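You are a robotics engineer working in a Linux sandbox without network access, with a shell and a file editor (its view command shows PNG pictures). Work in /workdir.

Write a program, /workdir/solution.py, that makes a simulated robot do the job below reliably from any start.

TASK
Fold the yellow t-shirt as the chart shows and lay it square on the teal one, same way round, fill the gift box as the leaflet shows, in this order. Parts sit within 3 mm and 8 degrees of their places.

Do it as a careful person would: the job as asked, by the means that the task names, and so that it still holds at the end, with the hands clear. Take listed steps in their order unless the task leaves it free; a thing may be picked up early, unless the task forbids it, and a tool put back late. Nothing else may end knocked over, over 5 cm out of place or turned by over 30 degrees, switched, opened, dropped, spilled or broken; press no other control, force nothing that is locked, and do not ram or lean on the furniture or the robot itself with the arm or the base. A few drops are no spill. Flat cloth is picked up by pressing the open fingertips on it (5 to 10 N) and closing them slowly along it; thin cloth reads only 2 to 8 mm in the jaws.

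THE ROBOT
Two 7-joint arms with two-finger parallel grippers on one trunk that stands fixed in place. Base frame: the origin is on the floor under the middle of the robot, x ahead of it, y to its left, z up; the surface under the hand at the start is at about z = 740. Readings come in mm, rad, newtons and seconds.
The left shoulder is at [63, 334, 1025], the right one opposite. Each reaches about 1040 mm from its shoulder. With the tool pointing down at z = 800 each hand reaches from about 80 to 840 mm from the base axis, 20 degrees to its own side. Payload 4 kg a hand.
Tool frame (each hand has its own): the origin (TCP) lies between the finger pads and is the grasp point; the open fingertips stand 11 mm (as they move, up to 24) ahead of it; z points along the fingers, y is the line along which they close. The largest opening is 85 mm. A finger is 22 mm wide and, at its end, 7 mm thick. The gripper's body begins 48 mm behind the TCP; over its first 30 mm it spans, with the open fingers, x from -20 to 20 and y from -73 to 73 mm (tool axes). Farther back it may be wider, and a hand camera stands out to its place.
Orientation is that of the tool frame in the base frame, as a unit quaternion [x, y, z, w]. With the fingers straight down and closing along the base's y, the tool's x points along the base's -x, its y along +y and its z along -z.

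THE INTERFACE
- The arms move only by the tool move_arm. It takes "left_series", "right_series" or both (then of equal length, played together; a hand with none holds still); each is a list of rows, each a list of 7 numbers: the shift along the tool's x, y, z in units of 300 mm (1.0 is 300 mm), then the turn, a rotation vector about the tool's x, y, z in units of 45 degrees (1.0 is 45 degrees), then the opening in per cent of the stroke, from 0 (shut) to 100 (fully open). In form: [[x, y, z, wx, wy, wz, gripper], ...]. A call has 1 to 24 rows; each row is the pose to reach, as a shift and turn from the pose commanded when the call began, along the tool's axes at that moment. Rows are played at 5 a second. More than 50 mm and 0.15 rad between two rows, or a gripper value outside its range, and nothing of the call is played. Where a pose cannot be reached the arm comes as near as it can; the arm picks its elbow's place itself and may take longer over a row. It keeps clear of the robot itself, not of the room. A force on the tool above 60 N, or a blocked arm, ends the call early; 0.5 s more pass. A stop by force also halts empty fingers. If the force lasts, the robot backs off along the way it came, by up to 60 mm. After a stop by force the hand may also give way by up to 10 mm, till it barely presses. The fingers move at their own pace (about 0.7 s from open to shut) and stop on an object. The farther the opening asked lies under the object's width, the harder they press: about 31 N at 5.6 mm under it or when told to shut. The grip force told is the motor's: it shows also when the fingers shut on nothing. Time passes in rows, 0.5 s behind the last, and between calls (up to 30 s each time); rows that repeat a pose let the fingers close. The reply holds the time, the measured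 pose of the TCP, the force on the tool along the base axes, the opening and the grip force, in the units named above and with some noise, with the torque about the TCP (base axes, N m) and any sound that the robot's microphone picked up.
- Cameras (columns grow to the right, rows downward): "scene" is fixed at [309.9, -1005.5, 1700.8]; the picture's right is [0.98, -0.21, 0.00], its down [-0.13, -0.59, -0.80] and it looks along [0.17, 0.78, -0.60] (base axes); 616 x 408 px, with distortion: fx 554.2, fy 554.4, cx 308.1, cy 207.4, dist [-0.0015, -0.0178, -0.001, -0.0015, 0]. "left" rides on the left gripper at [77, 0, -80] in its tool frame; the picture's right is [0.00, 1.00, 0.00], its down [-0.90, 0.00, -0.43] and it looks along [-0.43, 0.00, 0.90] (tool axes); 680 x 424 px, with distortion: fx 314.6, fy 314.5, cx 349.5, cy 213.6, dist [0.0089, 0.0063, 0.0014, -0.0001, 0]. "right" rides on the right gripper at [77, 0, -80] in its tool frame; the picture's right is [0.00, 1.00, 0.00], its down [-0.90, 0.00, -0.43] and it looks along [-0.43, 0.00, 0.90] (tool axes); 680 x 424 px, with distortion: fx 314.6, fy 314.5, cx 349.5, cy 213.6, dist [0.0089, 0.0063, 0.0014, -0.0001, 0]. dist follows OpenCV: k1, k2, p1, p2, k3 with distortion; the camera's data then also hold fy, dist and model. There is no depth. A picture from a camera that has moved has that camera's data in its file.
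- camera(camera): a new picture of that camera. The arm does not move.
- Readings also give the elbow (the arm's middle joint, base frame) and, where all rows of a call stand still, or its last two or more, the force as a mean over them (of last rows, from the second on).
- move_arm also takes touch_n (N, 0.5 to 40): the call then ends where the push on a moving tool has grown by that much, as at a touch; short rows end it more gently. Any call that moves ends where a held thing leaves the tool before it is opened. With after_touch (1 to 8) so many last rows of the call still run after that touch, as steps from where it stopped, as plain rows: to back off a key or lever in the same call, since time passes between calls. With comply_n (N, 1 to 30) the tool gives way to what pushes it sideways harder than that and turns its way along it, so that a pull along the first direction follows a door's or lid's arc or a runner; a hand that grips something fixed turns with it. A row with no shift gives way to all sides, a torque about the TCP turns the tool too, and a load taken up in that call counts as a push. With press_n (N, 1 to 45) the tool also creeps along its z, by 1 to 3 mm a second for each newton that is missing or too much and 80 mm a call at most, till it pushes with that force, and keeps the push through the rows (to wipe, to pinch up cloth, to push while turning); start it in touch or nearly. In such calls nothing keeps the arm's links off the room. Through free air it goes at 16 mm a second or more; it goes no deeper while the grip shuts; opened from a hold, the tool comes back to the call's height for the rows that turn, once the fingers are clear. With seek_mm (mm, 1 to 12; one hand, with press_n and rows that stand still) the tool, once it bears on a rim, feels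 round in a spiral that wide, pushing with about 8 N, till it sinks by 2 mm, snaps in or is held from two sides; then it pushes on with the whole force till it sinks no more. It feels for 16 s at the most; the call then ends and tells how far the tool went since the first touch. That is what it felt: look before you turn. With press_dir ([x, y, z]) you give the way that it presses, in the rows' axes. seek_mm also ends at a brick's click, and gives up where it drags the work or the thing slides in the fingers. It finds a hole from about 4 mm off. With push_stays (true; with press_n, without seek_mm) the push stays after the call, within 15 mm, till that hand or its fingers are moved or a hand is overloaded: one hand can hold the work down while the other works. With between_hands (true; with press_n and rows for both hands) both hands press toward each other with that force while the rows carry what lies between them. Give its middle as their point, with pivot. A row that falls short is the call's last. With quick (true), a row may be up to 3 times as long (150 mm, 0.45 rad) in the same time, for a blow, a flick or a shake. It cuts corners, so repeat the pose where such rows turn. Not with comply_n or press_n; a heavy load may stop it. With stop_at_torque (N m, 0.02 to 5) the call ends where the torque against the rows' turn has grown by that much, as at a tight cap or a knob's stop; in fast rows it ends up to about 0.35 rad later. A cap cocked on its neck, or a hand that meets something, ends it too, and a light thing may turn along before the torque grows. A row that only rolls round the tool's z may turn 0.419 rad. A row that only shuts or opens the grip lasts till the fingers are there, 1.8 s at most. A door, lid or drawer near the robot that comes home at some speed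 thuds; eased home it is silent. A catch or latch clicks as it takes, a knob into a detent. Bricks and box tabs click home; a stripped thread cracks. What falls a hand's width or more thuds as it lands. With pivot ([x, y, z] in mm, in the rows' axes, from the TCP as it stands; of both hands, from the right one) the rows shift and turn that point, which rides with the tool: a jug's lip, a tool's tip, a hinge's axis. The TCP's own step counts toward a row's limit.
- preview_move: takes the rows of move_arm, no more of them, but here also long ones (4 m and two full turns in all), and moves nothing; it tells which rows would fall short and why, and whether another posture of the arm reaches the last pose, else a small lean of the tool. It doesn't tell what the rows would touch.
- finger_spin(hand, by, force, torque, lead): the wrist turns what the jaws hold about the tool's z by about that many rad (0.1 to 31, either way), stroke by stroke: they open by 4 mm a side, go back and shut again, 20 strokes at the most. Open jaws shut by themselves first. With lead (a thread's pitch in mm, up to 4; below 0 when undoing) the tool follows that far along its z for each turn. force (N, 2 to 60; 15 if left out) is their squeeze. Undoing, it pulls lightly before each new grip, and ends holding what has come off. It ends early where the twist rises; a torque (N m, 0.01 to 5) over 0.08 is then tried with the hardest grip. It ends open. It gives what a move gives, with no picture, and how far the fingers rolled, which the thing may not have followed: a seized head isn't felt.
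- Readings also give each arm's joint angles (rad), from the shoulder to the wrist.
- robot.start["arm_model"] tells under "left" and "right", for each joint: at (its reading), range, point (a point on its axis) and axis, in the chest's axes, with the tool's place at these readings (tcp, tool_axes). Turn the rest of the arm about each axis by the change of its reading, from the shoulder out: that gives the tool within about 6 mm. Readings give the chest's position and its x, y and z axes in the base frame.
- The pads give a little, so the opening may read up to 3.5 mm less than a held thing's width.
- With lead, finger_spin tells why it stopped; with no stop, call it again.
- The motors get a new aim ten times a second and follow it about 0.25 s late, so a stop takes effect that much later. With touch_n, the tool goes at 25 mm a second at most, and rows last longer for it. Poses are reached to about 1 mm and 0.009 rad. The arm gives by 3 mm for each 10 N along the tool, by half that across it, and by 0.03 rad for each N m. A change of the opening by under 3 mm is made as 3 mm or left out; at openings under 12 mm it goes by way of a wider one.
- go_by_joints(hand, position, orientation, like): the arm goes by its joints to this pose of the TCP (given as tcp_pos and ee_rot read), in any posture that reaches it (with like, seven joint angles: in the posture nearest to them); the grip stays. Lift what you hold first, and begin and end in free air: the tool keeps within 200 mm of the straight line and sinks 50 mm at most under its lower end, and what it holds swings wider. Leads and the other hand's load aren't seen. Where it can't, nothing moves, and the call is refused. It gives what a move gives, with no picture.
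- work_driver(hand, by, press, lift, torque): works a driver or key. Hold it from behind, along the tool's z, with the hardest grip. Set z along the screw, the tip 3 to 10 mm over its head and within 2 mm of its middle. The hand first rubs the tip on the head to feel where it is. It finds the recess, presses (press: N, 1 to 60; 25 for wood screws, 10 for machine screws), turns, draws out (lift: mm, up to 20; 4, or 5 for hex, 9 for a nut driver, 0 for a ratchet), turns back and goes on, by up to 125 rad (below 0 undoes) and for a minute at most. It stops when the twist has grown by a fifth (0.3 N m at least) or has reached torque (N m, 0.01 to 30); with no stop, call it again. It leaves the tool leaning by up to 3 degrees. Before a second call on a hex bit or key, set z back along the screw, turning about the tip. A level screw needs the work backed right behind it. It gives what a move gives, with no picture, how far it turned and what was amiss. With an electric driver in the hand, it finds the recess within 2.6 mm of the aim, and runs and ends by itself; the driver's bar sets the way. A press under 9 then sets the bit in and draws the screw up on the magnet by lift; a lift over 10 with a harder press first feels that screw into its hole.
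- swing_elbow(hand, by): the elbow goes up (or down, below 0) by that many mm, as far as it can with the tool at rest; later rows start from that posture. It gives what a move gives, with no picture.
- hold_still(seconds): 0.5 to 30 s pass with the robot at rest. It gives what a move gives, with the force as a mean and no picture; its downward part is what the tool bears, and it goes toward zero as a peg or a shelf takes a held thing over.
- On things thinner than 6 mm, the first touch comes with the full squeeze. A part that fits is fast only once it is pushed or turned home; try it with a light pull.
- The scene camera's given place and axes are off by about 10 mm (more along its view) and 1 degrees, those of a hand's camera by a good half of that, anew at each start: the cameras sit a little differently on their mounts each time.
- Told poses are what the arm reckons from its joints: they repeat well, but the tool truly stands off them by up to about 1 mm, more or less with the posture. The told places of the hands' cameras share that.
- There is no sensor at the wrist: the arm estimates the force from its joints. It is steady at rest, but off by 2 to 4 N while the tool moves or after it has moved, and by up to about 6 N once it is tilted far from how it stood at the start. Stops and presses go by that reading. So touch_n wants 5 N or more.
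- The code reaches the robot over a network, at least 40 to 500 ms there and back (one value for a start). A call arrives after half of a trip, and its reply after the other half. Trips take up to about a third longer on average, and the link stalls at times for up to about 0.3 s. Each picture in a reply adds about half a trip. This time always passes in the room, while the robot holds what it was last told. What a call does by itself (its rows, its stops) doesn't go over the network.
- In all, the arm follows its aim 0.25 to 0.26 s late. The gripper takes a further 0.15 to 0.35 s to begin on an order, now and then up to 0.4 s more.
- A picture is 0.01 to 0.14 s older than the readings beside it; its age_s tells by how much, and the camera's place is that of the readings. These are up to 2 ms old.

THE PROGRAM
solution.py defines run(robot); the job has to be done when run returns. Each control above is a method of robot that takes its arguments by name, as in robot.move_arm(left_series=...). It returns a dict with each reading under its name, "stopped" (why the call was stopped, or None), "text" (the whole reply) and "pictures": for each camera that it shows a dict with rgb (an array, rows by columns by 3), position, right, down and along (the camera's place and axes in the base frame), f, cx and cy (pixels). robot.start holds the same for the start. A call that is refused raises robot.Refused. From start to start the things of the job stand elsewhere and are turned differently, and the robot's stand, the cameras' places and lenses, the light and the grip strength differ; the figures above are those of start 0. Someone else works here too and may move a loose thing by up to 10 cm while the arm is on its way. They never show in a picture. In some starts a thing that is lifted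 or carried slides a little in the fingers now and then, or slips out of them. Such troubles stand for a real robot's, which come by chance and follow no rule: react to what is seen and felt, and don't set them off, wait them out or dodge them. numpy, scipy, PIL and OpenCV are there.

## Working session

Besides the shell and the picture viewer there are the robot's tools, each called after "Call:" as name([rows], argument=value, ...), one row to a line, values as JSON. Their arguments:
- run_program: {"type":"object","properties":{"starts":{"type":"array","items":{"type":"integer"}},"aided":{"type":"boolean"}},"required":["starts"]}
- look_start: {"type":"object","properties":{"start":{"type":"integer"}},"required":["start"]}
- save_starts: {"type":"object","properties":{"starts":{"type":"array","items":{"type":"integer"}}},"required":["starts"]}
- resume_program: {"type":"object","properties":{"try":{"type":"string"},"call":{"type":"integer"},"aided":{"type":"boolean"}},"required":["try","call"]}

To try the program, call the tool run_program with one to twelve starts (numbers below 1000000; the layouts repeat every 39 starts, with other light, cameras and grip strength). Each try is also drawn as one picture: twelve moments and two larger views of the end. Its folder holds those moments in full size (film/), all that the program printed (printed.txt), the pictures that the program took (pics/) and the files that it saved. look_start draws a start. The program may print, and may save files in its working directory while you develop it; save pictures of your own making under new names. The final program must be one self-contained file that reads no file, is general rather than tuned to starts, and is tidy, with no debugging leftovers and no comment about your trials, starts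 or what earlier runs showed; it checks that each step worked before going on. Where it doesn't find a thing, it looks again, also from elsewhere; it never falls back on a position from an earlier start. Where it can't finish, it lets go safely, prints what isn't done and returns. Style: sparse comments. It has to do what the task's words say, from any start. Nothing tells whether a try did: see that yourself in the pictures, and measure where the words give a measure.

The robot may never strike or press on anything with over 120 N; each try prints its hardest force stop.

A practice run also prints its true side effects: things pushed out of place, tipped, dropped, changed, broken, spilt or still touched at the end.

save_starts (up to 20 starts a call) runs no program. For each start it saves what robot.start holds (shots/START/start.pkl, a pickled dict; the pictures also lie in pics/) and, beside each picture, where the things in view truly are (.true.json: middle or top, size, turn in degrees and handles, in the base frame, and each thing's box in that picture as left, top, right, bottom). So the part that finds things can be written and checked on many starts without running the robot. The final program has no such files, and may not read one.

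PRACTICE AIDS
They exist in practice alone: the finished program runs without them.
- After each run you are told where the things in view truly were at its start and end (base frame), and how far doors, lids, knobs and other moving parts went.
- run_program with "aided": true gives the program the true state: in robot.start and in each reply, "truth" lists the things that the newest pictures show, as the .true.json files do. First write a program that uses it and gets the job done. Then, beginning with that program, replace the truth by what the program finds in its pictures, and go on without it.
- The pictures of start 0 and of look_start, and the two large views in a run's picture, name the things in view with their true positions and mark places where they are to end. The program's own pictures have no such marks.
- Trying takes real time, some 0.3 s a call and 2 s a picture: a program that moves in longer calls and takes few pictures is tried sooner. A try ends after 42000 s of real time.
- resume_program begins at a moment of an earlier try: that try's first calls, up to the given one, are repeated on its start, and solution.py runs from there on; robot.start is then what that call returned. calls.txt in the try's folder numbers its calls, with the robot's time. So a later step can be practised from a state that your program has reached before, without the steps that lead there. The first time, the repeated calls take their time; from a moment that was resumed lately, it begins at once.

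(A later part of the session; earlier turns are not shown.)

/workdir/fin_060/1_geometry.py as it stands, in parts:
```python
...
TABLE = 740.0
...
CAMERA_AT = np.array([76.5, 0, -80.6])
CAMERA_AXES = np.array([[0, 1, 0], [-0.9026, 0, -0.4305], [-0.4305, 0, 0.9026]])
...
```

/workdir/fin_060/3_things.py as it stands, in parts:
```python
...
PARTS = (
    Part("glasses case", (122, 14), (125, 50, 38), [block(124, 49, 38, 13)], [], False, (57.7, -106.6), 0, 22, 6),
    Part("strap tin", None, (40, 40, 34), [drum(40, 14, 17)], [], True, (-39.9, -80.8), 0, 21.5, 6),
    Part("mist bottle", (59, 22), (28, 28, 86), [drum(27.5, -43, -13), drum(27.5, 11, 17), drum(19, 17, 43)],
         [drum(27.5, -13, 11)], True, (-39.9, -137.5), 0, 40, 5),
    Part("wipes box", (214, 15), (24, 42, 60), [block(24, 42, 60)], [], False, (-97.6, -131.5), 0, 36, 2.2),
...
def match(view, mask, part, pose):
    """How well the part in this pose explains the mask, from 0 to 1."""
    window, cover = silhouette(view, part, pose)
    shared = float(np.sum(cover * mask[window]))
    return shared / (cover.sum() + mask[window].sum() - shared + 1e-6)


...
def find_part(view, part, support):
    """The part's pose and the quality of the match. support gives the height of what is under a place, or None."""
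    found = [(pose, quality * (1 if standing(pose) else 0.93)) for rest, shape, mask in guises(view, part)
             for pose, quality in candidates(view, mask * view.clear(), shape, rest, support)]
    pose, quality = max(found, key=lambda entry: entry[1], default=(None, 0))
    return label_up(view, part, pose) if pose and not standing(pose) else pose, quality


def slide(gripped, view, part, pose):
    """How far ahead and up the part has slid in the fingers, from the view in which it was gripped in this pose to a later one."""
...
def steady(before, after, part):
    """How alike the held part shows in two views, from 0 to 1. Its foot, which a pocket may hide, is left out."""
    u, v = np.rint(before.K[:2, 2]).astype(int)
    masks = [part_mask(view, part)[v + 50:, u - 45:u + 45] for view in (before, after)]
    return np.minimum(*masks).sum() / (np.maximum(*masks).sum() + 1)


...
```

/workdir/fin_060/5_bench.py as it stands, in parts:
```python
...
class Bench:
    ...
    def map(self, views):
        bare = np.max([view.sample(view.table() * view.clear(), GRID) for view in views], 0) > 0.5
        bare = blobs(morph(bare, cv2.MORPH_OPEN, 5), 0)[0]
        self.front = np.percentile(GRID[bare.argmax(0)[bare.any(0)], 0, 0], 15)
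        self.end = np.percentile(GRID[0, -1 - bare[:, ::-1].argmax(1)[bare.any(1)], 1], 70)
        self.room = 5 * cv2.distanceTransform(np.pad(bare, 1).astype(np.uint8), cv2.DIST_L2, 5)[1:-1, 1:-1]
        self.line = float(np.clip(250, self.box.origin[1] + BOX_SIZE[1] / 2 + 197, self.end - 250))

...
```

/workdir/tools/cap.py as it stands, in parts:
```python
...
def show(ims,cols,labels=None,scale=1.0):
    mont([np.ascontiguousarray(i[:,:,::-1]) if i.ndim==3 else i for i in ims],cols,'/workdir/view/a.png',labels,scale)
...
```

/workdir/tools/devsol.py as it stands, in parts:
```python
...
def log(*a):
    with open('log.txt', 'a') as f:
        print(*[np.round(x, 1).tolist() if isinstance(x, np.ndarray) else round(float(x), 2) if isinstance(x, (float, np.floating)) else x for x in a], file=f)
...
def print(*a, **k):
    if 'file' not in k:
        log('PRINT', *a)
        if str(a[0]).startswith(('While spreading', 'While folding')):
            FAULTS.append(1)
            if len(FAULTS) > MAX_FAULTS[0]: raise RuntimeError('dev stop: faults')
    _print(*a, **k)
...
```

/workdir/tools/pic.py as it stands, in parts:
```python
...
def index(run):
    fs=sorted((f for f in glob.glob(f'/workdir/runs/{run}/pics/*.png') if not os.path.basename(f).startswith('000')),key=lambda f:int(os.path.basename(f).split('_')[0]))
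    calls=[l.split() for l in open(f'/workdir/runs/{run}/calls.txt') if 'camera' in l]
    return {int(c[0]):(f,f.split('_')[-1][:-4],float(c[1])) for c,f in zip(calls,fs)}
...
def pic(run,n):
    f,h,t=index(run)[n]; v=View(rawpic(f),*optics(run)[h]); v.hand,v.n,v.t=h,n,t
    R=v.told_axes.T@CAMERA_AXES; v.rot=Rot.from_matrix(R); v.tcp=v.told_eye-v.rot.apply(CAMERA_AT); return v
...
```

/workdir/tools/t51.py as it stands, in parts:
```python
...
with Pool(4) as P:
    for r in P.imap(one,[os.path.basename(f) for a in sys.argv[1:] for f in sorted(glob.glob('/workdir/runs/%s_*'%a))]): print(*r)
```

Call:
run_program(starts=[3004,3005,3006,3008,3010,3012,3013,3015,3016,3018,3019,3025])

```text
start 3004: the program ran to its end; ended at 817 s after 487 calls; force stops 0; side effects: none; picture: runs/060_start3004/film.png
truly, at the start (base frame, mm): yellow t-shirt middle [675.0, 335.0, 761.0], its own corners (two of the hem, then the upper outer ends) [[640.0, 328.0, 750.0], [666.0, 337.0, 741.0], [702.0, 286.0, 741.0], [594.0, 389.0, 741.0]], the middle of its top edge [708.0, 385.0, 743.0], 23% lying open; small glasses case middle [664.0, 143.0, 759.0], turned 55.0 degrees; strap tin middle [478.0, -210.0, 757.0], turned 52.0 degrees; lens mist bottle middle [482.0, -24.0, 783.0], turned -142.0 degrees; sun stick middle [414.0, -4.0, 771.0], turned 82.0 degrees; wipes box middle [557.0, 91.0, 770.0], turned -56.0 degrees; folded teal t-shirt middle [667.0, -75.0, 754.0], turned -90.0 degrees; gift box middle [670.0, -130.0, 754.0], turned -90.0 degrees; blue cloth middle [616.0, -392.0, 762.0], its own corners [[629.0, -445.0, 740.0], [728.0, -397.0, 740.0], [671.0, -446.0, 771.0], [580.0, -325.0, 740.0]], 20% lying open; gift box leaflet middle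 [901.0, -120.0, 873.0], turned -90.0 degrees
truly, at the end (base frame, mm): yellow t-shirt middle [652.0, -79.0, 777.0], its own corners (two of the hem, then the upper outer ends) [[728.0, -21.0, 770.0], [734.0, -137.0, 769.0], [685.0, -115.0, 773.0], [712.0, -15.0, 775.0]], the middle of its top edge [777.0, -93.0, 766.0], 29% lying open; small glasses case middle [729.0, -237.0, 765.0], turned 90.0 degrees; strap tin middle [631.0, -211.0, 763.0], turned 21.0 degrees; lens mist bottle middle [631.0, -268.0, 789.0], turned -180.0 degrees; sun stick middle [572.0, -206.0, 777.0], turned 144.0 degrees; wipes box middle [573.0, -261.0, 776.0], turned -90.0 degrees; blue cloth middle [616.0, -392.0, 762.0], its own corners [[629.0, -445.0, 740.0], [728.0, -397.0, 740.0], [671.0, -446.0, 771.0], [580.0, -325.0, 740.0]], 20% lying open
While clearing the table: stopped in row 10 (right hand): the held thing left the tool; the commanded pose is now the measured one
Done.

start 3005: the program ran to its end; ended at 722 s after 333 calls; force stops 0; side effects: none; picture: runs/060_start3005/film.png
truly, at the start (base frame, mm): yellow t-shirt middle [731.0, 236.0, 761.0], its own corners (two of the hem, then the upper outer ends) [[695.0, 240.0, 750.0], [723.0, 241.0, 741.0], [742.0, 181.0, 741.0], [669.0, 311.0, 741.0]], the middle of its top edge [777.0, 274.0, 743.0], 23% lying open; small glasses case middle [494.0, -164.0, 759.0], turned -18.0 degrees; strap tin middle [552.0, 64.0, 757.0], turned -144.0 degrees; lens mist bottle middle [430.0, -275.0, 783.0], turned 72.0 degrees; sun stick middle [549.0, -311.0, 771.0], turned -114.0 degrees; wipes box middle [662.0, 58.0, 770.0], turned 83.0 degrees; gift box middle [770.0, -180.0, 754.0],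 turned -90.0 degrees; folded teal t-shirt middle [767.0, -125.0, 754.0], turned -90.0 degrees; blue cloth middle [716.0, -442.0, 762.0], its own corners [[729.0, -495.0, 740.0], [828.0, -447.0, 740.0], [771.0, -496.0, 771.0], [680.0, -375.0, 740.0]], 20% lying open
truly, at the end (base frame, mm): yellow t-shirt middle [753.0, -121.0, 777.0], its own corners (two of the hem, then the upper outer ends) [[828.0, -47.0, 769.0], [840.0, -191.0, 769.0], [783.0, -131.0, 776.0], [806.0, -87.0, 772.0]], the middle of its top edge [877.0, -118.0, 766.0], 31% lying open; small glasses case middle [828.0, -287.0, 765.0], turned -90.0 degrees; strap tin middle [730.0, -262.0, 763.0], turned 178.0 degrees; lens mist bottle middle [730.0, -318.0, 789.0], turned 64.0 degrees; sun stick middle [672.0, -255.0, 777.0], turned -26.0 degrees; wipes box middle [672.0, -312.0, 776.0], turned 90.0 degrees; blue cloth middle [716.0, -442.0, 762.0], its own corners [[729.0, -495.0, 740.0], [828.0, -447.0, 740.0], [771.0, -496.0, 771.0], [680.0, -375.0, 740.0]], 20% lying open
Done.

start 3006: the program ran to its end; ended at 680 s after 334 calls; force stops 0; side effects: none; picture: runs/060_start3006/film.png
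truly, at the start (base frame, mm): yellow t-shirt middle [701.0, 305.0, 761.0], its own corners (two of the hem, then the upper outer ends) [[668.0, 290.0, 750.0], [691.0, 305.0, 741.0], [738.0, 264.0, 741.0], [609.0, 338.0, 741.0]], the middle of its top edge [720.0, 362.0, 743.0], 22% lying open; small glasses case middle [446.0, -35.0, 759.0], turned -37.0 degrees; strap tin middle [527.0, -340.0, 757.0], turned 36.0 degrees; lens mist bottle middle [551.0, -203.0, 783.0], turned -74.0 degrees; sun stick middle [494.0, -407.0, 771.0], turned -70.0 degrees; wipes box middle [689.0, 61.0, 770.0], turned -51.0 degrees; gift box middle [720.0, -230.0, 754.0], turned -90.0 degrees; folded teal t-shirt middle [717.0, -175.0, 754.0], turned -90.0 degrees; blue cloth middle [666.0, -492.0, 762.0], its own corners [[679.0, -545.0, 740.0], [778.0, -497.0, 740.0], [721.0, -546.0, 771.0], [630.0, -425.0, 740.0]], 20% lying open
truly, at the end (base frame, mm): yellow t-shirt middle [703.0, -177.0, 777.0], its own corners (two of the hem, then the upper outer ends) [[805.0, -122.0, 774.0], [796.0, -269.0, 770.0], [713.0, -188.0, 774.0], [747.0, -146.0, 773.0]], the middle of its top edge [816.0, -175.0, 767.0], 28% lying open; small glasses case middle [778.0, -338.0, 765.0], turned -90.0 degrees; strap tin middle [681.0, -312.0, 763.0], turned 8.0 degrees; lens mist bottle middle [680.0, -369.0, 789.0], turned -73.0 degrees; sun stick middle [622.0, -307.0, 777.0], turned 30.0 degrees; wipes box middle [622.0, -363.0, 776.0], turned -90.0 degrees; blue cloth middle [666.0, -492.0, 762.0], its own corners [[679.0, -545.0, 740.0], [778.0, -497.0, 740.0], [721.0, -546.0, 771.0], [630.0, -425.0, 740.0]], 20% lying open
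Done.

start 3008: the program ran to its end; ended at 703 s after 405 calls; force stops 0; side effects: none; picture: runs/060_start3008/film.png
truly, at the start (base frame, mm): yellow t-shirt middle [790.0, 206.0, 761.0], its own corners (two of the hem, then the upper outer ends) [[755.0, 217.0, 750.0], [783.0, 213.0, 741.0], [791.0, 150.0, 741.0], [743.0, 292.0, 741.0]], the middle of its top edge [842.0, 235.0, 743.0], 22% lying open; small glasses case middle [537.0, -241.0, 759.0], turned 75.0 degrees; strap tin middle [562.0, -63.0, 757.0], turned -29.0 degrees; lens mist bottle middle [569.0, -376.0, 783.0], turned -76.0 degrees; sun stick middle [598.0, -150.0, 771.0], turned 143.0 degrees; wipes box middle [636.0, 7.0, 770.0], turned -13.0 degrees; folded teal t-shirt middle [767.0, -225.0, 754.0], turned -90.0 degrees; gift box middle [770.0, -280.0, 754.0], turned -90.0 degrees
truly, at the end (base frame, mm): yellow t-shirt middle [759.0, -231.0, 777.0], its own corners (two of the hem, then the upper outer ends) [[852.0, -198.0, 775.0], [856.0, -314.0, 773.0], [770.0, -277.0, 778.0], [800.0, -165.0, 778.0]], the middle of its top edge [875.0, -242.0, 766.0], 29% lying open; small glasses case middle [827.0, -387.0, 765.0], turned 90.0 degrees; strap tin middle [496.0, -445.0, 757.0], turned -42.0 degrees; lens mist bottle middle [569.0, -376.0, 783.0], turned -76.0 degrees; sun stick middle [598.0, -150.0, 771.0], turned 143.0 degrees; wipes box middle [420.0, -599.0, 770.0], turned -127.0 degrees; blue cloth middle [716.0, -542.0, 762.0], its own corners [[729.0, -595.0, 740.0], [828.0, -547.0, 740.0], [771.0, -596.0, 771.0], [680.0, -475.0, 740.0]], 20% lying open
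While filling the box: the strap tin did not go into its pocket
While filling the box: the strap tin did not go into its pocket
While filling the box: the strap tin did not go into its pocket
While filling the box: the strap tin did not go into its pocket
While filling the box: the strap tin did not go into its pocket
While filling the box: the strap tin did not go into its pocket
Not done: the strap tin is not in its pocket; the mist bottle is not in its pocket; the wipes box is not in its pocket; the sun stick is not in its pocket

start 3010: the program ran to its end; ended at 600 s after 375 calls; force stops 0; side effects: none; picture: runs/060_start3010/film.png
truly, at the start (base frame, mm): yellow t-shirt middle [612.0, 253.0, 761.0], its own corners (two of the hem, then the upper outer ends) [[576.0, 258.0, 751.0], [604.0, 258.0, 741.0], [621.0, 198.0, 741.0], [552.0, 330.0, 741.0]], the middle of its top edge [659.0, 290.0, 743.0], 23% lying open; small glasses case middle [425.0, -112.0, 759.0], turned -14.0 degrees; strap tin middle [613.0, 133.0, 757.0], turned -111.0 degrees; lens mist bottle middle [364.0, -246.0, 783.0], turned -5.0 degrees; sun stick middle [289.0, -299.0, 771.0], turned 6.0 degrees; wipes box middle [425.0, 60.0, 770.0], turned -46.0 degrees; gift box middle [670.0, -180.0, 754.0], turned -90.0 degrees; folded teal t-shirt middle [667.0, -125.0, 754.0], turned -90.0 degrees; blue cloth middle [616.0, -442.0, 762.0], its own corners [[629.0, -495.0, 740.0], [728.0, -447.0, 740.0], [671.0, -496.0, 771.0], [580.0, -375.0, 740.0]], 20% lying open; gift box leaflet middle [901.0, -170.0, 873.0], turned -90.0 degrees
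truly, at the end (base frame, mm): yellow t-shirt middle [654.0, -123.0, 777.0], its own corners (two of the hem, then the upper outer ends) [[738.0, -63.0, 773.0], [738.0, -175.0, 767.0], [678.0, -162.0, 774.0], [661.0, -95.0, 779.0]], the middle of its top edge [776.0, -112.0, 766.0], 29% lying open; small glasses case middle [729.0, -287.0, 765.0], turned -90.0 degrees; strap tin middle [630.0, -260.0, 763.0], turned -147.0 degrees; lens mist bottle middle [630.0, -318.0, 789.0], turned 15.0 degrees; sun stick middle [572.0, -255.0, 777.0], turned 89.0 degrees; wipes box middle [573.0, -312.0, 776.0], turned -90.0 degrees; blue cloth middle [616.0, -442.0, 762.0], its own corners [[629.0, -495.0, 740.0], [728.0, -447.0, 740.0], [671.0, -496.0, 771.0], [580.0, -375.0, 740.0]], 20% lying open
While filling the box: stopped in row 6 (right hand): the held thing left the tool; the commanded pose is now the measured one
Done.

start 3012: the program ran to its end; ended at 791 s after 426 calls; force stops 0; side effects: none; picture: runs/060_start3012/film.png
truly, at the start (base frame, mm): yellow t-shirt middle [613.0, 354.0, 761.0], its own corners (two of the hem, then the upper outer ends) [[578.0, 365.0, 750.0], [606.0, 361.0, 741.0], [613.0, 298.0, 741.0], [566.0, 440.0, 741.0]], the middle of its top edge [665.0, 383.0, 743.0], 23% lying open; small glasses case middle [530.0, -59.0, 759.0], turned 7.0 degrees; strap tin middle [443.0, -146.0, 757.0], turned 14.0 degrees; lens mist bottle middle [339.0, -89.0, 783.0], turned -43.0 degrees; sun stick middle [676.0, 151.0, 771.0], turned -54.0 degrees; wipes box middle [500.0, 85.0, 770.0], turned 8.0 degrees; gift box middle [720.0, -80.0, 754.0], turned -90.0 degrees; folded teal t-shirt middle [717.0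, -25.0, 754.0], turned -90.0 degrees; blue cloth middle [666.0, -342.0, 762.0], its own corners [[679.0, -395.0, 740.0], [778.0, -347.0, 740.0], [721.0, -396.0, 771.0], [630.0, -275.0, 740.0]], 20% lying open; gift box leaflet middle [951.0, -70.0, 873.0], turned -90.0 degrees
truly, at the end (base frame, mm): yellow t-shirt middle [697.0, -26.0, 777.0], its own corners (two of the hem, then the upper outer ends) [[787.0, -5.0, 771.0], [783.0, -65.0, 772.0], [716.0, -68.0, 775.0], [712.0, -35.0, 780.0]], the middle of its top edge [821.0, -16.0, 766.0], 28% lying open; small glasses case middle [779.0, -188.0, 765.0], turned -90.0 degrees; strap tin middle [680.0, -161.0, 763.0], turned -41.0 degrees; lens mist bottle middle [680.0, -219.0, 789.0], turned -83.0 degrees; sun stick middle [623.0, -155.0, 777.0], turned 55.0 degrees; wipes box middle [623.0, -213.0, 776.0], turned -90.0 degrees; blue cloth middle [666.0, -342.0, 762.0], its own corners [[679.0, -395.0, 740.0], [778.0, -347.0, 740.0], [721.0, -396.0, 771.0], [630.0, -275.0, 740.0]], 20% lying open
Done.

start 3013: the program ran to its end; ended at 820 s after 465 calls; force stops 0; side effects: none; picture: runs/060_start3013/film.png
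truly, at the start (base frame, mm): yellow t-shirt middle [632.0, 412.0, 761.0], its own corners (two of the hem, then the upper outer ends) [[597.0, 405.0, 750.0], [622.0, 414.0, 741.0], [659.0, 363.0, 741.0], [549.0, 465.0, 741.0]], the middle of its top edge [663.0, 463.0, 743.0], 23% lying open; small glasses case middle [470.0, 75.0, 759.0], turned 51.0 degrees; strap tin middle [523.0, -144.0, 757.0], turned 76.0 degrees; lens mist bottle middle [499.0, -277.0, 783.0], turned 179.0 degrees; sun stick middle [456.0, -207.0, 771.0], turned 92.0 degrees; wipes box middle [636.0, 191.0, 770.0], turned 70.0 degrees; blue cloth middle [666.0, -342.0, 762.0], its own corners [[679.0, -395.0, 740.0], [778.0, -347.0, 740.0], [721.0, -396.0, 771.0], [630.0, -275.0, 740.0]], 20% lying open; gift box middle [720.0, -80.0, 754.0], turned -90.0 degrees; folded teal t-shirt middle [717.0, -25.0, 754.0], turned -90.0 degrees
truly, at the end (base frame, mm): yellow t-shirt middle [703.0, -24.0, 777.0], its own corners (two of the hem, then the upper outer ends) [[784.0, -1.0, 772.0], [796.0, -96.0, 768.0], [723.0, -55.0, 777.0], [737.0, 29.0, 780.0]], the middle of its top edge [822.0, -30.0, 766.0], 28% lying open; small glasses case middle [779.0, -187.0, 765.0], turned 90.0 degrees; strap tin middle [681.0, -161.0, 763.0], turned 48.0 degrees; lens mist bottle middle [680.0, -218.0, 789.0], turned -101.0 degrees; sun stick middle [622.0, -157.0, 777.0], turned 165.0 degrees; wipes box middle [622.0, -212.0, 776.0], turned 90.0 degrees; blue cloth middle [666.0, -342.0, 762.0], its own corners [[679.0, -395.0, 740.0], [778.0, -347.0, 740.0], [721.0, -396.0, 771.0], [630.0, -275.0, 740.0]], 20% lying open
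While filling the box: stopped in row 4 (right hand): the held thing left the tool; the commanded pose is now the measured one
Done.

start 3015: the program ran to its end; ended at 695 s after 419 calls; force stops 0; side effects: none; picture: runs/060_start3015/film.png
truly, at the start (base frame, mm): yellow t-shirt middle [606.0, 87.0, 761.0], its own corners (two of the hem, then the upper outer ends) [[570.0, 83.0, 750.0], [597.0, 90.0, 741.0], [630.0, 37.0, 741.0], [527.0, 146.0, 741.0]], the middle of its top edge [641.0, 136.0, 743.0], 23% lying open; small glasses case middle [484.0, -270.0, 759.0], turned 5.0 degrees; strap tin middle [635.0, -130.0, 757.0], turned -144.0 degrees; lens mist bottle middle [350.0, -355.0, 783.0], turned -93.0 degrees; sun stick middle [426.0, -165.0, 771.0], turned -84.0 degrees; wipes box middle [465.0, -416.0, 770.0], turned 37.0 degrees; blue cloth middle [616.0, -642.0, 762.0], its own corners [[629.0, -695.0, 740.0], [728.0, -647.0, 740.0], [671.0, -696.0, 771.0], [580.0, -575.0, 740.0]], 20% lying open; gift box middle [670.0, -380.0, 754.0], turned -90.0 degrees; folded teal t-shirt middle [667.0, -325.0, 754.0], turned -90.0 degrees
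truly, at the end (base frame, mm): yellow t-shirt middle [659.0, -325.0, 777.0], its own corners (two of the hem, then the upper outer ends) [[752.0, -270.0, 774.0], [749.0, -372.0, 771.0], [676.0, -375.0, 782.0], [692.0, -340.0, 782.0]], the middle of its top edge [777.0, -323.0, 766.0], 29% lying open; small glasses case middle [729.0, -487.0, 765.0], turned -90.0 degrees; strap tin middle [630.0, -460.0, 763.0], turned -148.0 degrees; lens mist bottle middle [630.0, -518.0, 789.0], turned -88.0 degrees; sun stick middle [572.0, -456.0, 777.0], turned 12.0 degrees; wipes box middle [572.0, -512.0, 776.0], turned 90.0 degrees; blue cloth middle [616.0, -642.0, 762.0], its own corners [[629.0, -695.0, 740.0], [728.0, -647.0, 740.0], [671.0, -696.0, 771.0], [580.0, -575.0, 740.0]], 20% lying open; gift box middle [670.0, -380.0, 754.0], turned -90.0 degrees
Done.

start 3016: the program ran to its end; ended at 701 s after 374 calls; force stops 0; side effects: none; picture: runs/060_start3016/film.png
truly, at the start (base frame, mm): yellow t-shirt middle [808.0, 262.0, 761.0], its own corners (two of the hem, then the upper outer ends) [[772.0, 258.0, 750.0], [798.0, 265.0, 741.0], [831.0, 211.0, 741.0], [731.0, 322.0, 741.0]], the middle of its top edge [844.0, 310.0, 743.0], 23% lying open; small glasses case middle [509.0, -186.0, 759.0], turned 12.0 degrees; strap tin middle [453.0, 62.0, 757.0], turned -31.0 degrees; lens mist bottle middle [522.0, -293.0, 783.0], turned 173.0 degrees; sun stick middle [498.0, -342.0, 771.0], turned -150.0 degrees; wipes box middle [643.0, 62.0, 770.0], turned 138.0 degrees; gift box middle [770.0, -180.0, 754.0], turned -90.0 degrees; folded teal t-shirt middle [767.0, -125.0, 754.0], turned -90.0 degrees; blue cloth middle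 [716.0, -442.0, 762.0], its own corners [[729.0, -495.0, 740.0], [828.0, -447.0, 740.0], [771.0, -496.0, 771.0], [680.0, -375.0, 740.0]], 20% lying open
truly, at the end (base frame, mm): yellow t-shirt middle [748.0, -124.0, 776.0], its own corners (two of the hem, then the upper outer ends) [[838.0, -99.0, 774.0], [833.0, -172.0, 779.0], [787.0, -165.0, 774.0], [761.0, -122.0, 782.0]], the middle of its top edge [861.0, -102.0, 767.0], 29% lying open; small glasses case middle [828.0, -288.0, 765.0], turned -90.0 degrees; strap tin middle [730.0, -262.0, 763.0], turned -34.0 degrees; lens mist bottle middle [729.0, -318.0, 789.0], turned 138.0 degrees; sun stick middle [672.0, -255.0, 777.0], turned -58.0 degrees; wipes box middle [671.0, -313.0, 776.0], turned 90.0 degrees; blue cloth middle [716.0, -442.0, 762.0], its own corners [[729.0, -495.0, 740.0], [828.0, -447.0, 740.0], [771.0, -496.0, 771.0], [680.0, -375.0, 740.0]], 20% lying open
While filling the box: stopped in row 4 (right hand): the held thing left the tool; the commanded pose is now the measured one
Done.

start 3018: the program ran to its end; ended at 593 s after 330 calls; force stops 0; side effects: none; picture: runs/060_start3018/film.png
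truly, at the start (base frame, mm): yellow t-shirt middle [596.0, 487.0, 761.0], its own corners (two of the hem, then the upper outer ends) [[562.0, 500.0, 750.0], [589.0, 494.0, 741.0], [591.0, 431.0, 741.0], [556.0, 576.0, 741.0]], the middle of its top edge [650.0, 512.0, 743.0], 23% lying open; small glasses case middle [424.0, 112.0, 759.0], turned 122.0 degrees; strap tin middle [324.0, -43.0, 757.0], turned 92.0 degrees; lens mist bottle middle [471.0, -179.0, 783.0], turned -168.0 degrees; sun stick middle [480.0, -92.0, 771.0], turned -97.0 degrees; wipes box middle [490.0, 307.0, 770.0], turned 41.0 degrees; gift box middle [670.0, -30.0, 754.0], turned -90.0 degrees; blue cloth middle [616.0, -292.0, 762.0], its own corners [[629.0, -345.0, 740.0], [728.0, -297.0, 740.0], [671.0, -346.0, 771.0], [580.0, -225.0, 740.0]], 20% lying open; folded teal t-shirt middle [667.0, 25.0, 754.0], turned -90.0 degrees
truly, at the end (base frame, mm): yellow t-shirt middle [648.0, 27.0, 777.0], its own corners (two of the hem, then the upper outer ends) [[734.0, 59.0, 776.0], [742.0, -46.0, 770.0], [668.0, -3.0, 770.0], [682.0, 38.0, 775.0]], the middle of its top edge [767.0, 30.0, 766.0], 29% lying open; small glasses case middle [729.0, -138.0, 765.0], turned 90.0 degrees; strap tin middle [631.0, -111.0, 763.0], turned 45.0 degrees; lens mist bottle middle [630.0, -169.0, 789.0], turned 172.0 degrees; sun stick middle [572.0, -107.0, 777.0], turned -36.0 degrees; wipes box middle [572.0, -163.0, 776.0], turned 90.0 degrees; blue cloth middle [616.0, -292.0, 762.0], its own corners [[629.0, -345.0, 740.0], [728.0, -297.0, 740.0], [671.0, -346.0, 771.0], [580.0, -225.0, 740.0]], 20% lying open
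Done.

start 3019: the program ran to its end; ended at 771 s after 455 calls; force stops 0; side effects: none; picture: runs/060_start3019/film.png
truly, at the start (base frame, mm): yellow t-shirt middle [570.0, 333.0, 761.0], its own corners (two of the hem, then the upper outer ends) [[534.0, 329.0, 751.0], [561.0, 336.0, 741.0], [593.0, 282.0, 741.0], [492.0, 393.0, 741.0]], the middle of its top edge [606.0, 381.0, 743.0], 22% lying open; small glasses case middle [481.0, 63.0, 759.0], turned -2.0 degrees; strap tin middle [380.0, -28.0, 757.0], turned -139.0 degrees; lens mist bottle middle [497.0, -281.0, 783.0], turned 100.0 degrees; sun stick middle [430.0, -297.0, 771.0], turned -106.0 degrees; wipes box middle [439.0, -121.0, 770.0], turned -151.0 degrees; gift box middle [670.0, -80.0, 754.0], turned -90.0 degrees; blue cloth middle [616.0, -342.0, 762.0], its own corners [[629.0, -395.0, 740.0], [728.0, -347.0, 740.0], [671.0, -396.0, 771.0], [580.0, -275.0, 740.0]], 20% lying open; folded teal t-shirt middle [667.0, -25.0, 754.0], turned -90.0 degrees; gift box leaflet middle [901.0, -70.0, 873.0], turned -90.0 degrees
truly, at the end (base frame, mm): yellow t-shirt middle [647.0, -32.0, 776.0], its own corners (two of the hem, then the upper outer ends) [[728.0, 18.0, 769.0], [721.0, -95.0, 775.0], [656.0, -84.0, 774.0], [687.0, -18.0, 770.0]], the middle of its top edge [770.0, -37.0, 766.0], 30% lying open; small glasses case middle [729.0, -189.0, 765.0], turned -90.0 degrees; strap tin middle [631.0, -164.0, 763.0], turned 99.0 degrees; lens mist bottle middle [631.0, -221.0, 789.0], turned 96.0 degrees; sun stick middle [572.0, -159.0, 777.0], turned -21.0 degrees; wipes box middle [572.0, -215.0, 776.0], turned -90.0 degrees; blue cloth middle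 [616.0, -342.0, 762.0], its own corners [[629.0, -395.0, 740.0], [728.0, -347.0, 740.0], [671.0, -396.0, 771.0], [580.0, -275.0, 740.0]], 20% lying open
While filling the box: the strap tin did not go into its pocket
While filling the box: the strap tin did not go into its pocket
While filling the box: the strap tin did not go into its pocket
While filling the box: the strap tin did not go into its pocket
While filling the box: the strap tin did not go into its pocket
Done.

start 3025: the program ran to its end; ended at 996 s after 533 calls; force stops 0; side effects: none; picture: runs/060_start3025/film.png
truly, at the start (base frame, mm): yellow t-shirt middle [707.0, 314.0, 761.0], its own corners (two of the hem, then the upper outer ends) [[672.0, 309.0, 751.0], [698.0, 317.0, 741.0], [733.0, 265.0, 741.0], [627.0, 370.0, 741.0]], the middle of its top edge [741.0, 364.0, 743.0], 23% lying open; small glasses case middle [448.0, 25.0, 759.0], turned 70.0 degrees; strap tin middle [426.0, -122.0, 757.0], turned -6.0 degrees; lens mist bottle middle [525.0, -220.0, 783.0], turned 161.0 degrees; sun stick middle [372.0, -343.0, 771.0], turned 103.0 degrees; wipes box middle [592.0, 113.0, 770.0], turned -37.0 degrees; blue cloth middle [666.0, -392.0, 762.0], its own corners [[679.0, -445.0, 740.0], [778.0, -397.0, 740.0], [721.0, -446.0, 771.0], [630.0, -325.0, 740.0]], 20% lying open; gift box middle [720.0, -130.0, 754.0], turned -90.0 degrees; folded teal t-shirt middle [717.0, -75.0, 754.0], turned -90.0 degrees
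truly, at the end (base frame, mm): yellow t-shirt middle [709.0, -73.0, 777.0], its own corners (two of the hem, then the upper outer ends) [[794.0, -32.0, 767.0], [800.0, -112.0, 768.0], [742.0, -96.0, 775.0], [758.0, -13.0, 785.0]], the middle of its top edge [830.0, -81.0, 766.0], 29% lying open; small glasses case middle [779.0, -237.0, 765.0], turned 90.0 degrees; strap tin middle [683.0, -212.0, 763.0], turned -35.0 degrees; lens mist bottle middle [682.0, -269.0, 789.0], turned 148.0 degrees; sun stick middle [624.0, -206.0, 777.0], turned -165.0 degrees; wipes box middle [624.0, -263.0, 776.0], turned -90.0 degrees; blue cloth middle [666.0, -392.0, 762.0], its own corners [[679.0, -445.0, 740.0], [778.0, -397.0, 740.0], [721.0, -446.0, 771.0], [630.0, -325.0, 740.0]], 20% lying open
While spreading the shirt: stopped in row 12 (right hand): the held thing left the tool; the commanded pose is now the measured one
Done.
```

```bash
cd /workdir; python3 tools/pic.py 060_start3008 4 0 225-300 | tr '|' '\n'; sed -n 238,275p runs/060_start3008/calls.txt; ls runs/060_start3008
```

```text
225 l t412 [521, 51, 1278] y0 l26 
 226 r t412 [521, -394, 1276] y0 l23 
 229 r t421 [495, -444, 880] y-14 l0 
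 233 r t427 [495, -444, 783] y-14 l0 
 237 r t431 [678, -429, 915] y0 l0 
 240 r t434 [730, -361, 852] y0 l0 
 241 r t435 [730, -361, 851] y0 l0 
 244 r t440 [730, -361, 792] y0 l0 
 254 l t456 [486, 34, 1281] y-1 l35 
 255 r t456 [487, -523, 1274] y0 l26 
 258 r t466 [495, -214, 880] y14 l0 
 262 r t472 [495, -215, 784] y14 l0 
 266 r t477 [680, -433, 915] y0 l0 
 269 r t480 [729, -362, 852] y0 l0 
 270 r t480 [729, -362, 852] y0 l0 
 273 r t485 [730, -362, 790] y0 l0 
 283 l t503 [521, 81, 1276] y0 l22 
 284 r t503 [521, -247, 1277] y0 l23 
 286 l t507 [437, 49, 1273] y0 l33 
 287 r t507 [437, -397, 1272] y0 l31 
 291 r t519 [497, -444, 880] y-14 l0 
 295 r t524 [496, -445, 784] y-14 l0 
 299 r t529 [681, -430, 915] y0 l0
238 433.3 s move_arm
239 434.5 s move_arm
240 434.7 s camera
241 435.0 s camera
242 436.4 s move_arm
243 439.9 s move_arm
244 440.1 s camera
245 441.7 s move_arm
246 444.1 s move_arm
247 445.6 s move_arm
248 447.9 s move_arm
249 449.3 s move_arm
250 450.4 s move_arm
251 451.7 s move_arm
252 452.5 s move_arm
253 456.0 s move_arm
254 456.1 s camera
255 456.4 s camera
256 463.3 s move_arm
257 466.6 s move_arm
258 466.7 s camera
259 468.0 s move_arm
260 470.1 s move_arm
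261 472.1 s move_arm
262 472.3 s camera
263 473.8 s move_arm
264 476.1 s move_arm
265 477.2 s move_arm
266 477.3 s camera
267 478.8 s move_arm
268 480.0 s move_arm
269 480.2 s camera
270 480.5 s camera
271 481.9 s move_arm
272 485.4 s move_arm
273 485.5 s camera
274 487.9 s move_arm
275 490.9 s move_arm
calls.txt
film
film.png
optics.pkl
pics
printed.txt
solution.py
```

```bash
cd /workdir && cat > tools/t52.py <<'EOF'
# all insertions in final-build runs: slide, steady, depth
exec(open('/workdir/tools/pic.py').read().split("\nif __name__")[0])
def insertions(run):
    I=index(run); ns=list(I); out=[]
    def z(n):
        p=json.load(open(I[n][0][:-4]+'.json')); R=np.array([p['right'],p['down'],p['along']]).T@CAMERA_AXES; return np.array(p['position'])-R@CAMERA_AT
    for i in range(5,len(ns)-1):
        if ns[i]==ns[i-1]+1 and I[ns[i]][1]==I[ns[i-1]][1]=='right' and 835<z(ns[i])[2]<890:
            out.append([ns[i+d] for d in (-4,-3,0,1)])
    return out
if __name__=='__main__':
  for run in sys.argv[1:]:
    for ns in insertions(run):
        top,g,a,b=[pic(run,n) for n in ns]
        f=[(find_part(top,P,lambda p:TABLE if np.linalg.norm((p-g.tcp)[:2])<25 else None),P) for P in PARTS]
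        (pose,q),P=max(f,key=lambda e:e[0][1])
        if not pose: print(run,ns,'?'); continue
        print(run,ns,P.name,'slide',slide(g,a,P,pose),'steady %.2f'%steady(a,b,P),'z %.1f'%b.tcp[2],'grip z %.1f'%g.tcp[2],b.tcp[:2])
EOF
python3 tools/t52.py 060_start3008 060_start3019; rm -f view/a.png; python3 tools/pic.py 060_start3008 3 0.9 233 241 244 262 270 273
```

```text
060_start3008 [203, 207, 215, 218] glasses case slide [-0. -0.] steady 0.93 z 791.2 grip z 785.0 [ 827.7 -387.5]
060_start3008 [229, 233, 241, 244] strap tin slide [ 0.  -4.4] steady 0.59 z 792.5 grip z 783.4 [ 730.1 -361.4]
060_start3008 [258, 262, 270, 273] strap tin slide [0. 0.] steady 0.60 z 789.6 grip z 783.8 [ 729.9 -361.8]
060_start3008 [291, 295, 303, 306] strap tin slide [ 0.  -5.5] steady 0.62 z 793.0 grip z 783.6 [ 730.  -361.7]
060_start3008 [322, 326, 334, 337] strap tin slide [0. 0.] steady 0.62 z 789.7 grip z 783.7 [ 729.6 -361.3]
060_start3008 [352, 356, 364, 367] strap tin slide [ 0.  -2.5] steady 0.61 z 790.7 grip z 783.8 [ 730.  -361.6]
060_start3008 [381, 385, 393, 396] strap tin slide [0. 0.] steady 0.55 z 789.3 grip z 783.4 [ 729.9 -361.8]
060_start3019 [178, 182, 190, 193] glasses case slide [0. 0.] steady 0.98 z 788.2 grip z 782.2 [ 727.9 -187.3]
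060_start3019 [204, 208, 216, 219] strap tin slide [ 0. -0.] steady 0.64 z 789.2 grip z 783.5 [ 629.6 -161.5]
060_start3019 [233, 237, 245, 248] strap tin slide [ 0. -0.] steady 0.62 z 789.8 grip z 783.9 [ 629.6 -161. ]
060_start3019 [262, 266, 274, 277] strap tin slide [ 0. -0.] steady 0.60 z 789.6 grip z 783.6 [ 630.5 -161.1]
060_start3019 [291, 295, 303, 306] strap tin slide [ 0. -0.] steady 0.58 z 789.6 grip z 783.6 [ 630.2 -160.5]
060_start3019 [322, 326, 334, 337] strap tin slide [-0. -0.] steady 0.69 z 789.9 grip z 783.8 [ 629.5 -161.1]
060_start3019 [353, 357, 365, 368] strap tin slide [0. 0.] steady 0.72 z 789.8 grip z 783.7 [ 630.2 -162.8]
060_start3019 [379, 383, 391, 394] mist bottle slide [ 0. -0.] steady 0.97 z 810.2 grip z 802.6 [ 631.  -219.5]
060_start3019 [405, 411, 419, 422] wipes box slide [0. 0.] steady 0.97 z 803.5 grip z 797.7 [ 572.9 -213.9]
060_start3019 [433, 437, 445, 449] sun stick slide [ 0. -0.] steady 0.89 z 807.5 grip z 801.5 [ 572. -159.]
```

View /workdir/view/a.png

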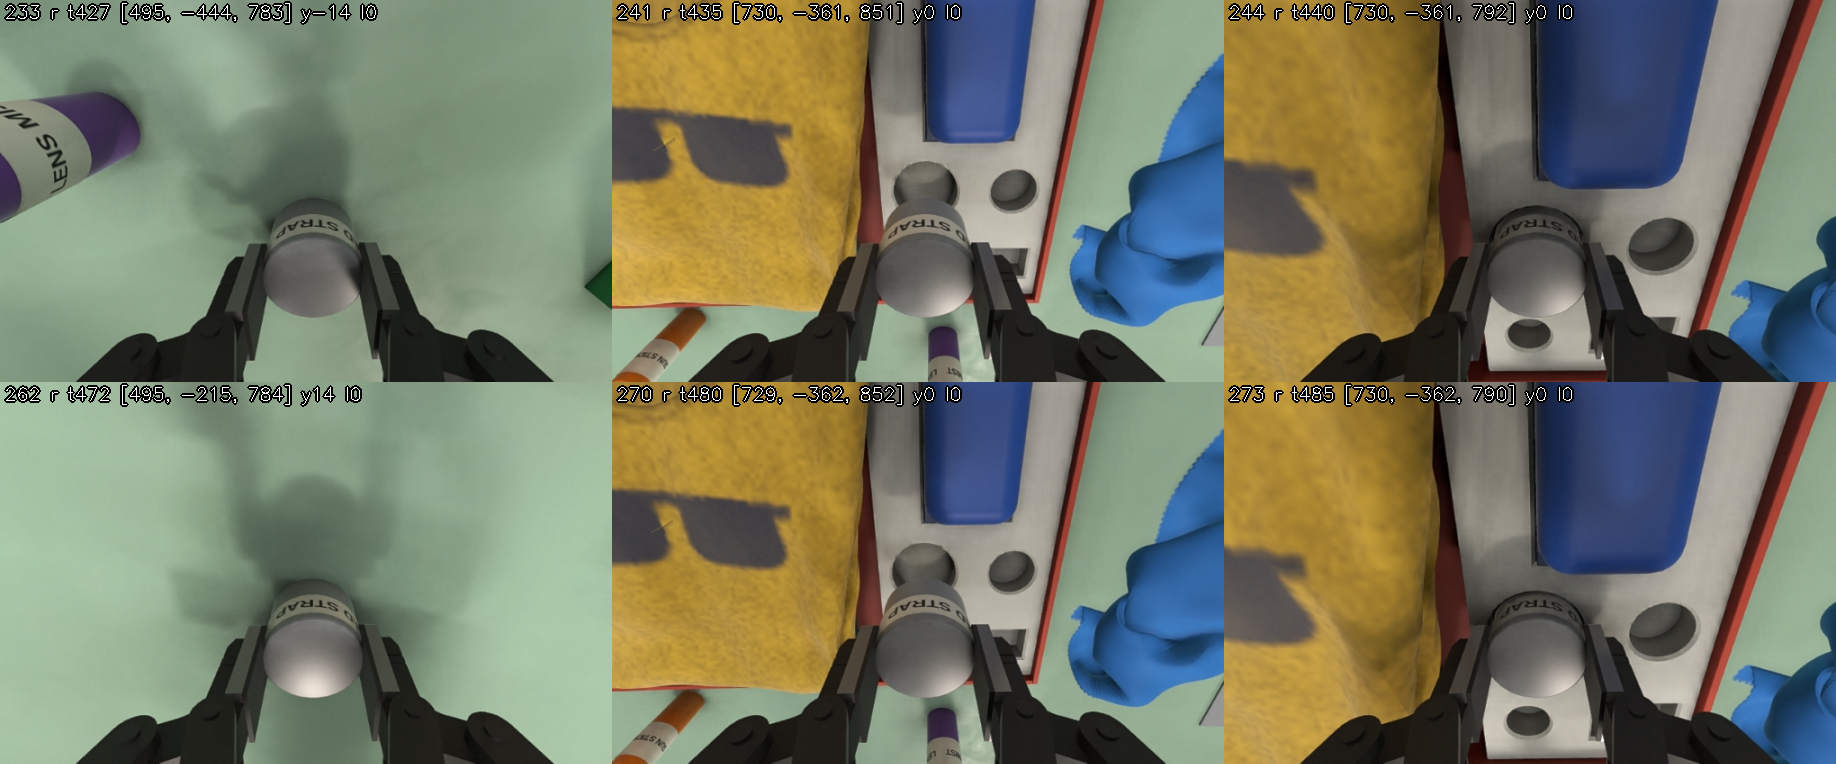

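```bash
cd /workdir && cat > tools/t53.py <<'EOF'
exec(open('/workdir/tools/t52.py').read().split("\nif __name__=='__main__':\n  for")[0])
from multiprocessing import Pool
def one(run):
    out=[]; I=list(index(run))
    for ns in insertions(run):
        top,g,a,b=[pic(run,n) for n in ns]
        f=[(find_part(top,P,lambda p:TABLE if np.linalg.norm((p-g.tcp)[:2])<25 else None),P) for P in PARTS]
        (pose,q),P=max(f,key=lambda e:e[0][1])
        if not pose: continue
        i=I.index(ns[-1])
        out.append((run,ns+I[i+1:i+2],PARTS.index(P),tuple(pose),slide(g,a,P,pose),steady(a,b,P),b.tcp[2]-g.tcp[2]))
    return out
with Pool(2) as Q:
    R=sum(Q.map(one,[os.path.basename(f) for a in ('054','060') for f in sorted(glob.glob('/workdir/runs/%s_*'%a))]),[])
pickle.dump(R,open('/workdir/data/ins.pkl','wb'))
for k,P in enumerate(PARTS):
    print(P.name,' '.join('%s:%.2f%s'%(r[0][-4:],r[5],'' if not r[4].any() else r[4]) for r in R if r[2]==k))
EOF
timeout 570 python3 tools/t53.py; grep -h "steady" runs/04[89]*/log.txt runs/052*/log.txt | head -80 | tr '\n' ';' | cut -c1-3000; cat src/d48.py
```

```text
glasses case 1039:0.95 1040:0.93 1041:1.00 1044:1.00 1045:1.00 1046:0.92 1047:0.96 1050:0.93 1051:0.89[ 0.  -5.9] 1052:0.79 3004:1.00 3005:0.97 3006:0.94 3008:0.93 3010:0.93[-0.  -3.7] 3012:1.00 3013:1.00 3015:0.89[ 0. -5.] 3016:0.96 3018:0.83 3019:0.98 3025:0.98
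strap tin 1039:0.97 1040:0.95 1041:0.97[ 0.  -5.4] 1041:0.99 1044:0.96 1045:0.98 1046:0.94 1047:0.96 1050:0.97 1050:0.97[ 0.  -2.7] 1051:0.79[ 0.  -6.1] 1052:0.94 3004:0.98 3005:0.87 3006:0.96 3008:0.59[ 0.  -4.4] 3008:0.60 3008:0.62[ 0.  -5.5] 3008:0.62 3008:0.61[ 0.  -2.5] 3008:0.55 3010:0.98 3012:0.82 3013:0.96 3015:0.86 3016:0.93 3018:0.88 3019:0.64 3019:0.62 3019:0.60 3019:0.58 3019:0.69 3019:0.72 3025:0.93
mist bottle 1039:0.98 1040:0.98 1041:0.97 1044:0.88 1045:0.98 1046:0.88 1047:0.98 1050:0.98 1051:0.97 1052:0.98 3004:0.98 3005:0.98 3006:0.98 3010:0.98 3012:0.95 3013:0.97 3015:0.99 3016:0.98 3018:0.97 3019:0.97 3025:0.98
wipes box 1039:0.98 1040:0.97 1041:0.98 1044:0.98 1045:1.00 1046:1.00[ 0.  -5.3] 1047:0.99 1050:1.00 1051:0.99 1052:0.99 3004:0.99 3005:0.97 3006:0.99 3010:0.99 3012:0.98 3013:1.00 3015:0.95 3016:0.99[ 0.  -2.9] 3018:0.98 3019:0.97 3025:0.97
sun stick 1039:0.93 1040:0.93 1041:0.91 1044:0.94 1045:0.94 1046:0.92[ 0.  -2.6] 1047:0.93 1050:0.94 1051:0.92 1052:0.95 3004:0.93 3005:0.92 3006:0.92 3010:0.90 3012:0.93 3013:0.95 3015:0.93 3016:0.92 3018:0.91 3019:0.89 3025:0.92
    steady 0.91;    steady 0.84;    steady 0.7;    steady 0.69;    steady 0.81;    steady 0.98;    steady 0.96;    steady 0.59;    steady 0.63;    steady 0.71;    steady 0.93;    steady 0.99;    steady 0.89;    steady 0.97;    steady 0.94;    steady 0.94;    steady 0.74;    steady 0.69;    steady 0.71;    steady 0.8;    steady 0.93;    steady 0.93;    steady 0.93;    steady 0.92;    steady 0.86;    steady 0.68;    steady 0.9;    steady 0.96;    steady 0.99;    steady 0.14;    steady 0.82;    steady 0.99;    steady 0.91;    steady 0.95;    steady 1.0;    steady 0.9;    steady 0.91;    steady 0.9;    steady 0.9;    steady 0.98;    steady 0.83;    steady 0.96;    steady 0.75;    steady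 0.84;    steady 0.79;    steady 0.73;    steady 0.9;    steady 0.99;    steady 0.96;    steady 0.96;    steady 0.99;    steady 0.93;    steady 0.86;    steady 0.95;    steady 0.94;    steady 0.97;    steady 0.88;    steady 0.98;    steady 0.97;    steady 0.95;


def run(robot):
    arms = Arms(Spy(robot))
    bench = Bench(arms)
    clear_table(bench)
    rng = np.random.default_rng(int(robot.start['pictures']['left']['rgb'].sum()))
    order = [PARTS[k].name for k in rng.permutation(5)]
    drops, slides = {order[0]: 0, order[1]: rng.uniform(0.3, 0.9)}, set(order[1:])
    real, real_grasp, real_seat = sight_box, grasp, seat
    def dropping(bench, part, empty, lean):
        if part.name in drops:
            f = drops.pop(part.name)
            p, rot = arms.pose['right']
            q = bench.box.point(*np.add(part.pocket, (-50, -70)), p[2])
            arms.move('right', p + (q - p) * f - 25 * UP * (f == 0))
            p = arms.pose['right'].p
            arms.play({'right': [(p + unit(q - p) * 15 * k * (f > 0), rot, 100) for k in (0, 1, 2, 3)]})
            raise Fault('forced drop of the %s %.1f' % (part.name, f))
        return real(bench, part, empty, lean)
    def sliding(bench, hand, part, p, rot):
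        ok = real_grasp(bench, hand, part, p, rot)
        if ok and part.name in slides and part.name not in drops and __import__('sys')._getframe(1).f_code.co_name == 'take':
            slides.remove(part.name)
            dx, dz, _ = rng.uniform(3, 7) * heading(rng.uniform(-60, 60) + rng.choice((0, 180)))
            log('SLIDE', part.name, dx, dz)
            arms.move(hand, p + 20 * UP); arms.move(hand, p + 0.3 * UP, step=5, wait=1)
            arms.grip([hand], (part.size[1] + 6) / 0.85)
            arms.move(hand, p - dx * unit(at(rot.apply([1, 0, 0]), 0)) - dz * UP, wait=1)
            clamp(arms, hand, part, part.size[1])
            hover(arms, hand, arms.pose[hand].p, rot, TRAVEL)
        return ok
    def seating(bench, part, lean):
        t = [t for n, t in TRUTH.items() if part.name in n][0]; p = arms.measured('right').p
        log('HELD', Frame(p, bench.box.yaw + part.yaw).local(np.array(t['centre'])), t['centre'][2] - part.size[2] / 2 - p[2] + grip_height(part, lean), t['tilt'])
        log('SEAT', part.name, FLOOR + 0.5 + grip_height(part, lean)); r = real_seat(bench, part, lean); log('SEATED', r); return r
    traced('slide', lambda r, *a: (r,)); traced('steady', lambda r, *a: (r,))
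    globals().update(sight_box=dropping, grasp=sliding, seat=seating)
    remaining = list(PARTS)
    fill_box(bench, remaining)
    print('remaining', [p.name for p in remaining])
    bench.survey([])
    print([(t['foot_top_z'][0], t.get('tilt')) for part in PARTS for n, t in TRUTH.items() if part.name in n])
```

```bash
cd /workdir && cat > tools/t54.py <<'EOF'
exec(open('/workdir/tools/pic.py').read().split("\nif __name__")[0])
import re
def pairs():
    out=[]
    for f in sorted(glob.glob('/workdir/runs/04[89]*/log.txt')+glob.glob('/workdir/runs/052*/log.txt')):
        run=f.split('/')[-2]; part=None
        for l in open(f):
            if l.startswith('SEAT '): part=[P for P in PARTS if P.name in l][0]; cs=[]
            m=re.match(r'(\d+) t\d+ r\d+ came seat',l)
            if m:
                cs.append(int(m.group(1)))
                if len(cs)>1: out.append((run,cs[0],cs[-1],part,cap))
    for r in pickle.load(open('/workdir/data/ins.pkl','rb')): out.append((r[0],r[1][2],r[1][3],PARTS[r[2]],pic))
    return out
def crop(v):
    u,w=np.rint(v.K[:2,2]).astype(int); return v.rgb[w-20:w+180,u-70:u+70]
if __name__=='__main__':
    ims=[];lab=[]
    for run,a,b,P,get in pairs():
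        if get is pic: continue
        A,B=get(run,a),get(run,b); s=steady(A,B,P)
        if s<0.83: ims.append(np.hstack([crop(A),crop(B)])); lab.append('%s %d %.2f'%(run[:3]+run[9:],b,s))
    show(ims,6,lab,1)
EOF
rm -f view/a.png; python3 tools/t54.py
```

```text
(no output)
```

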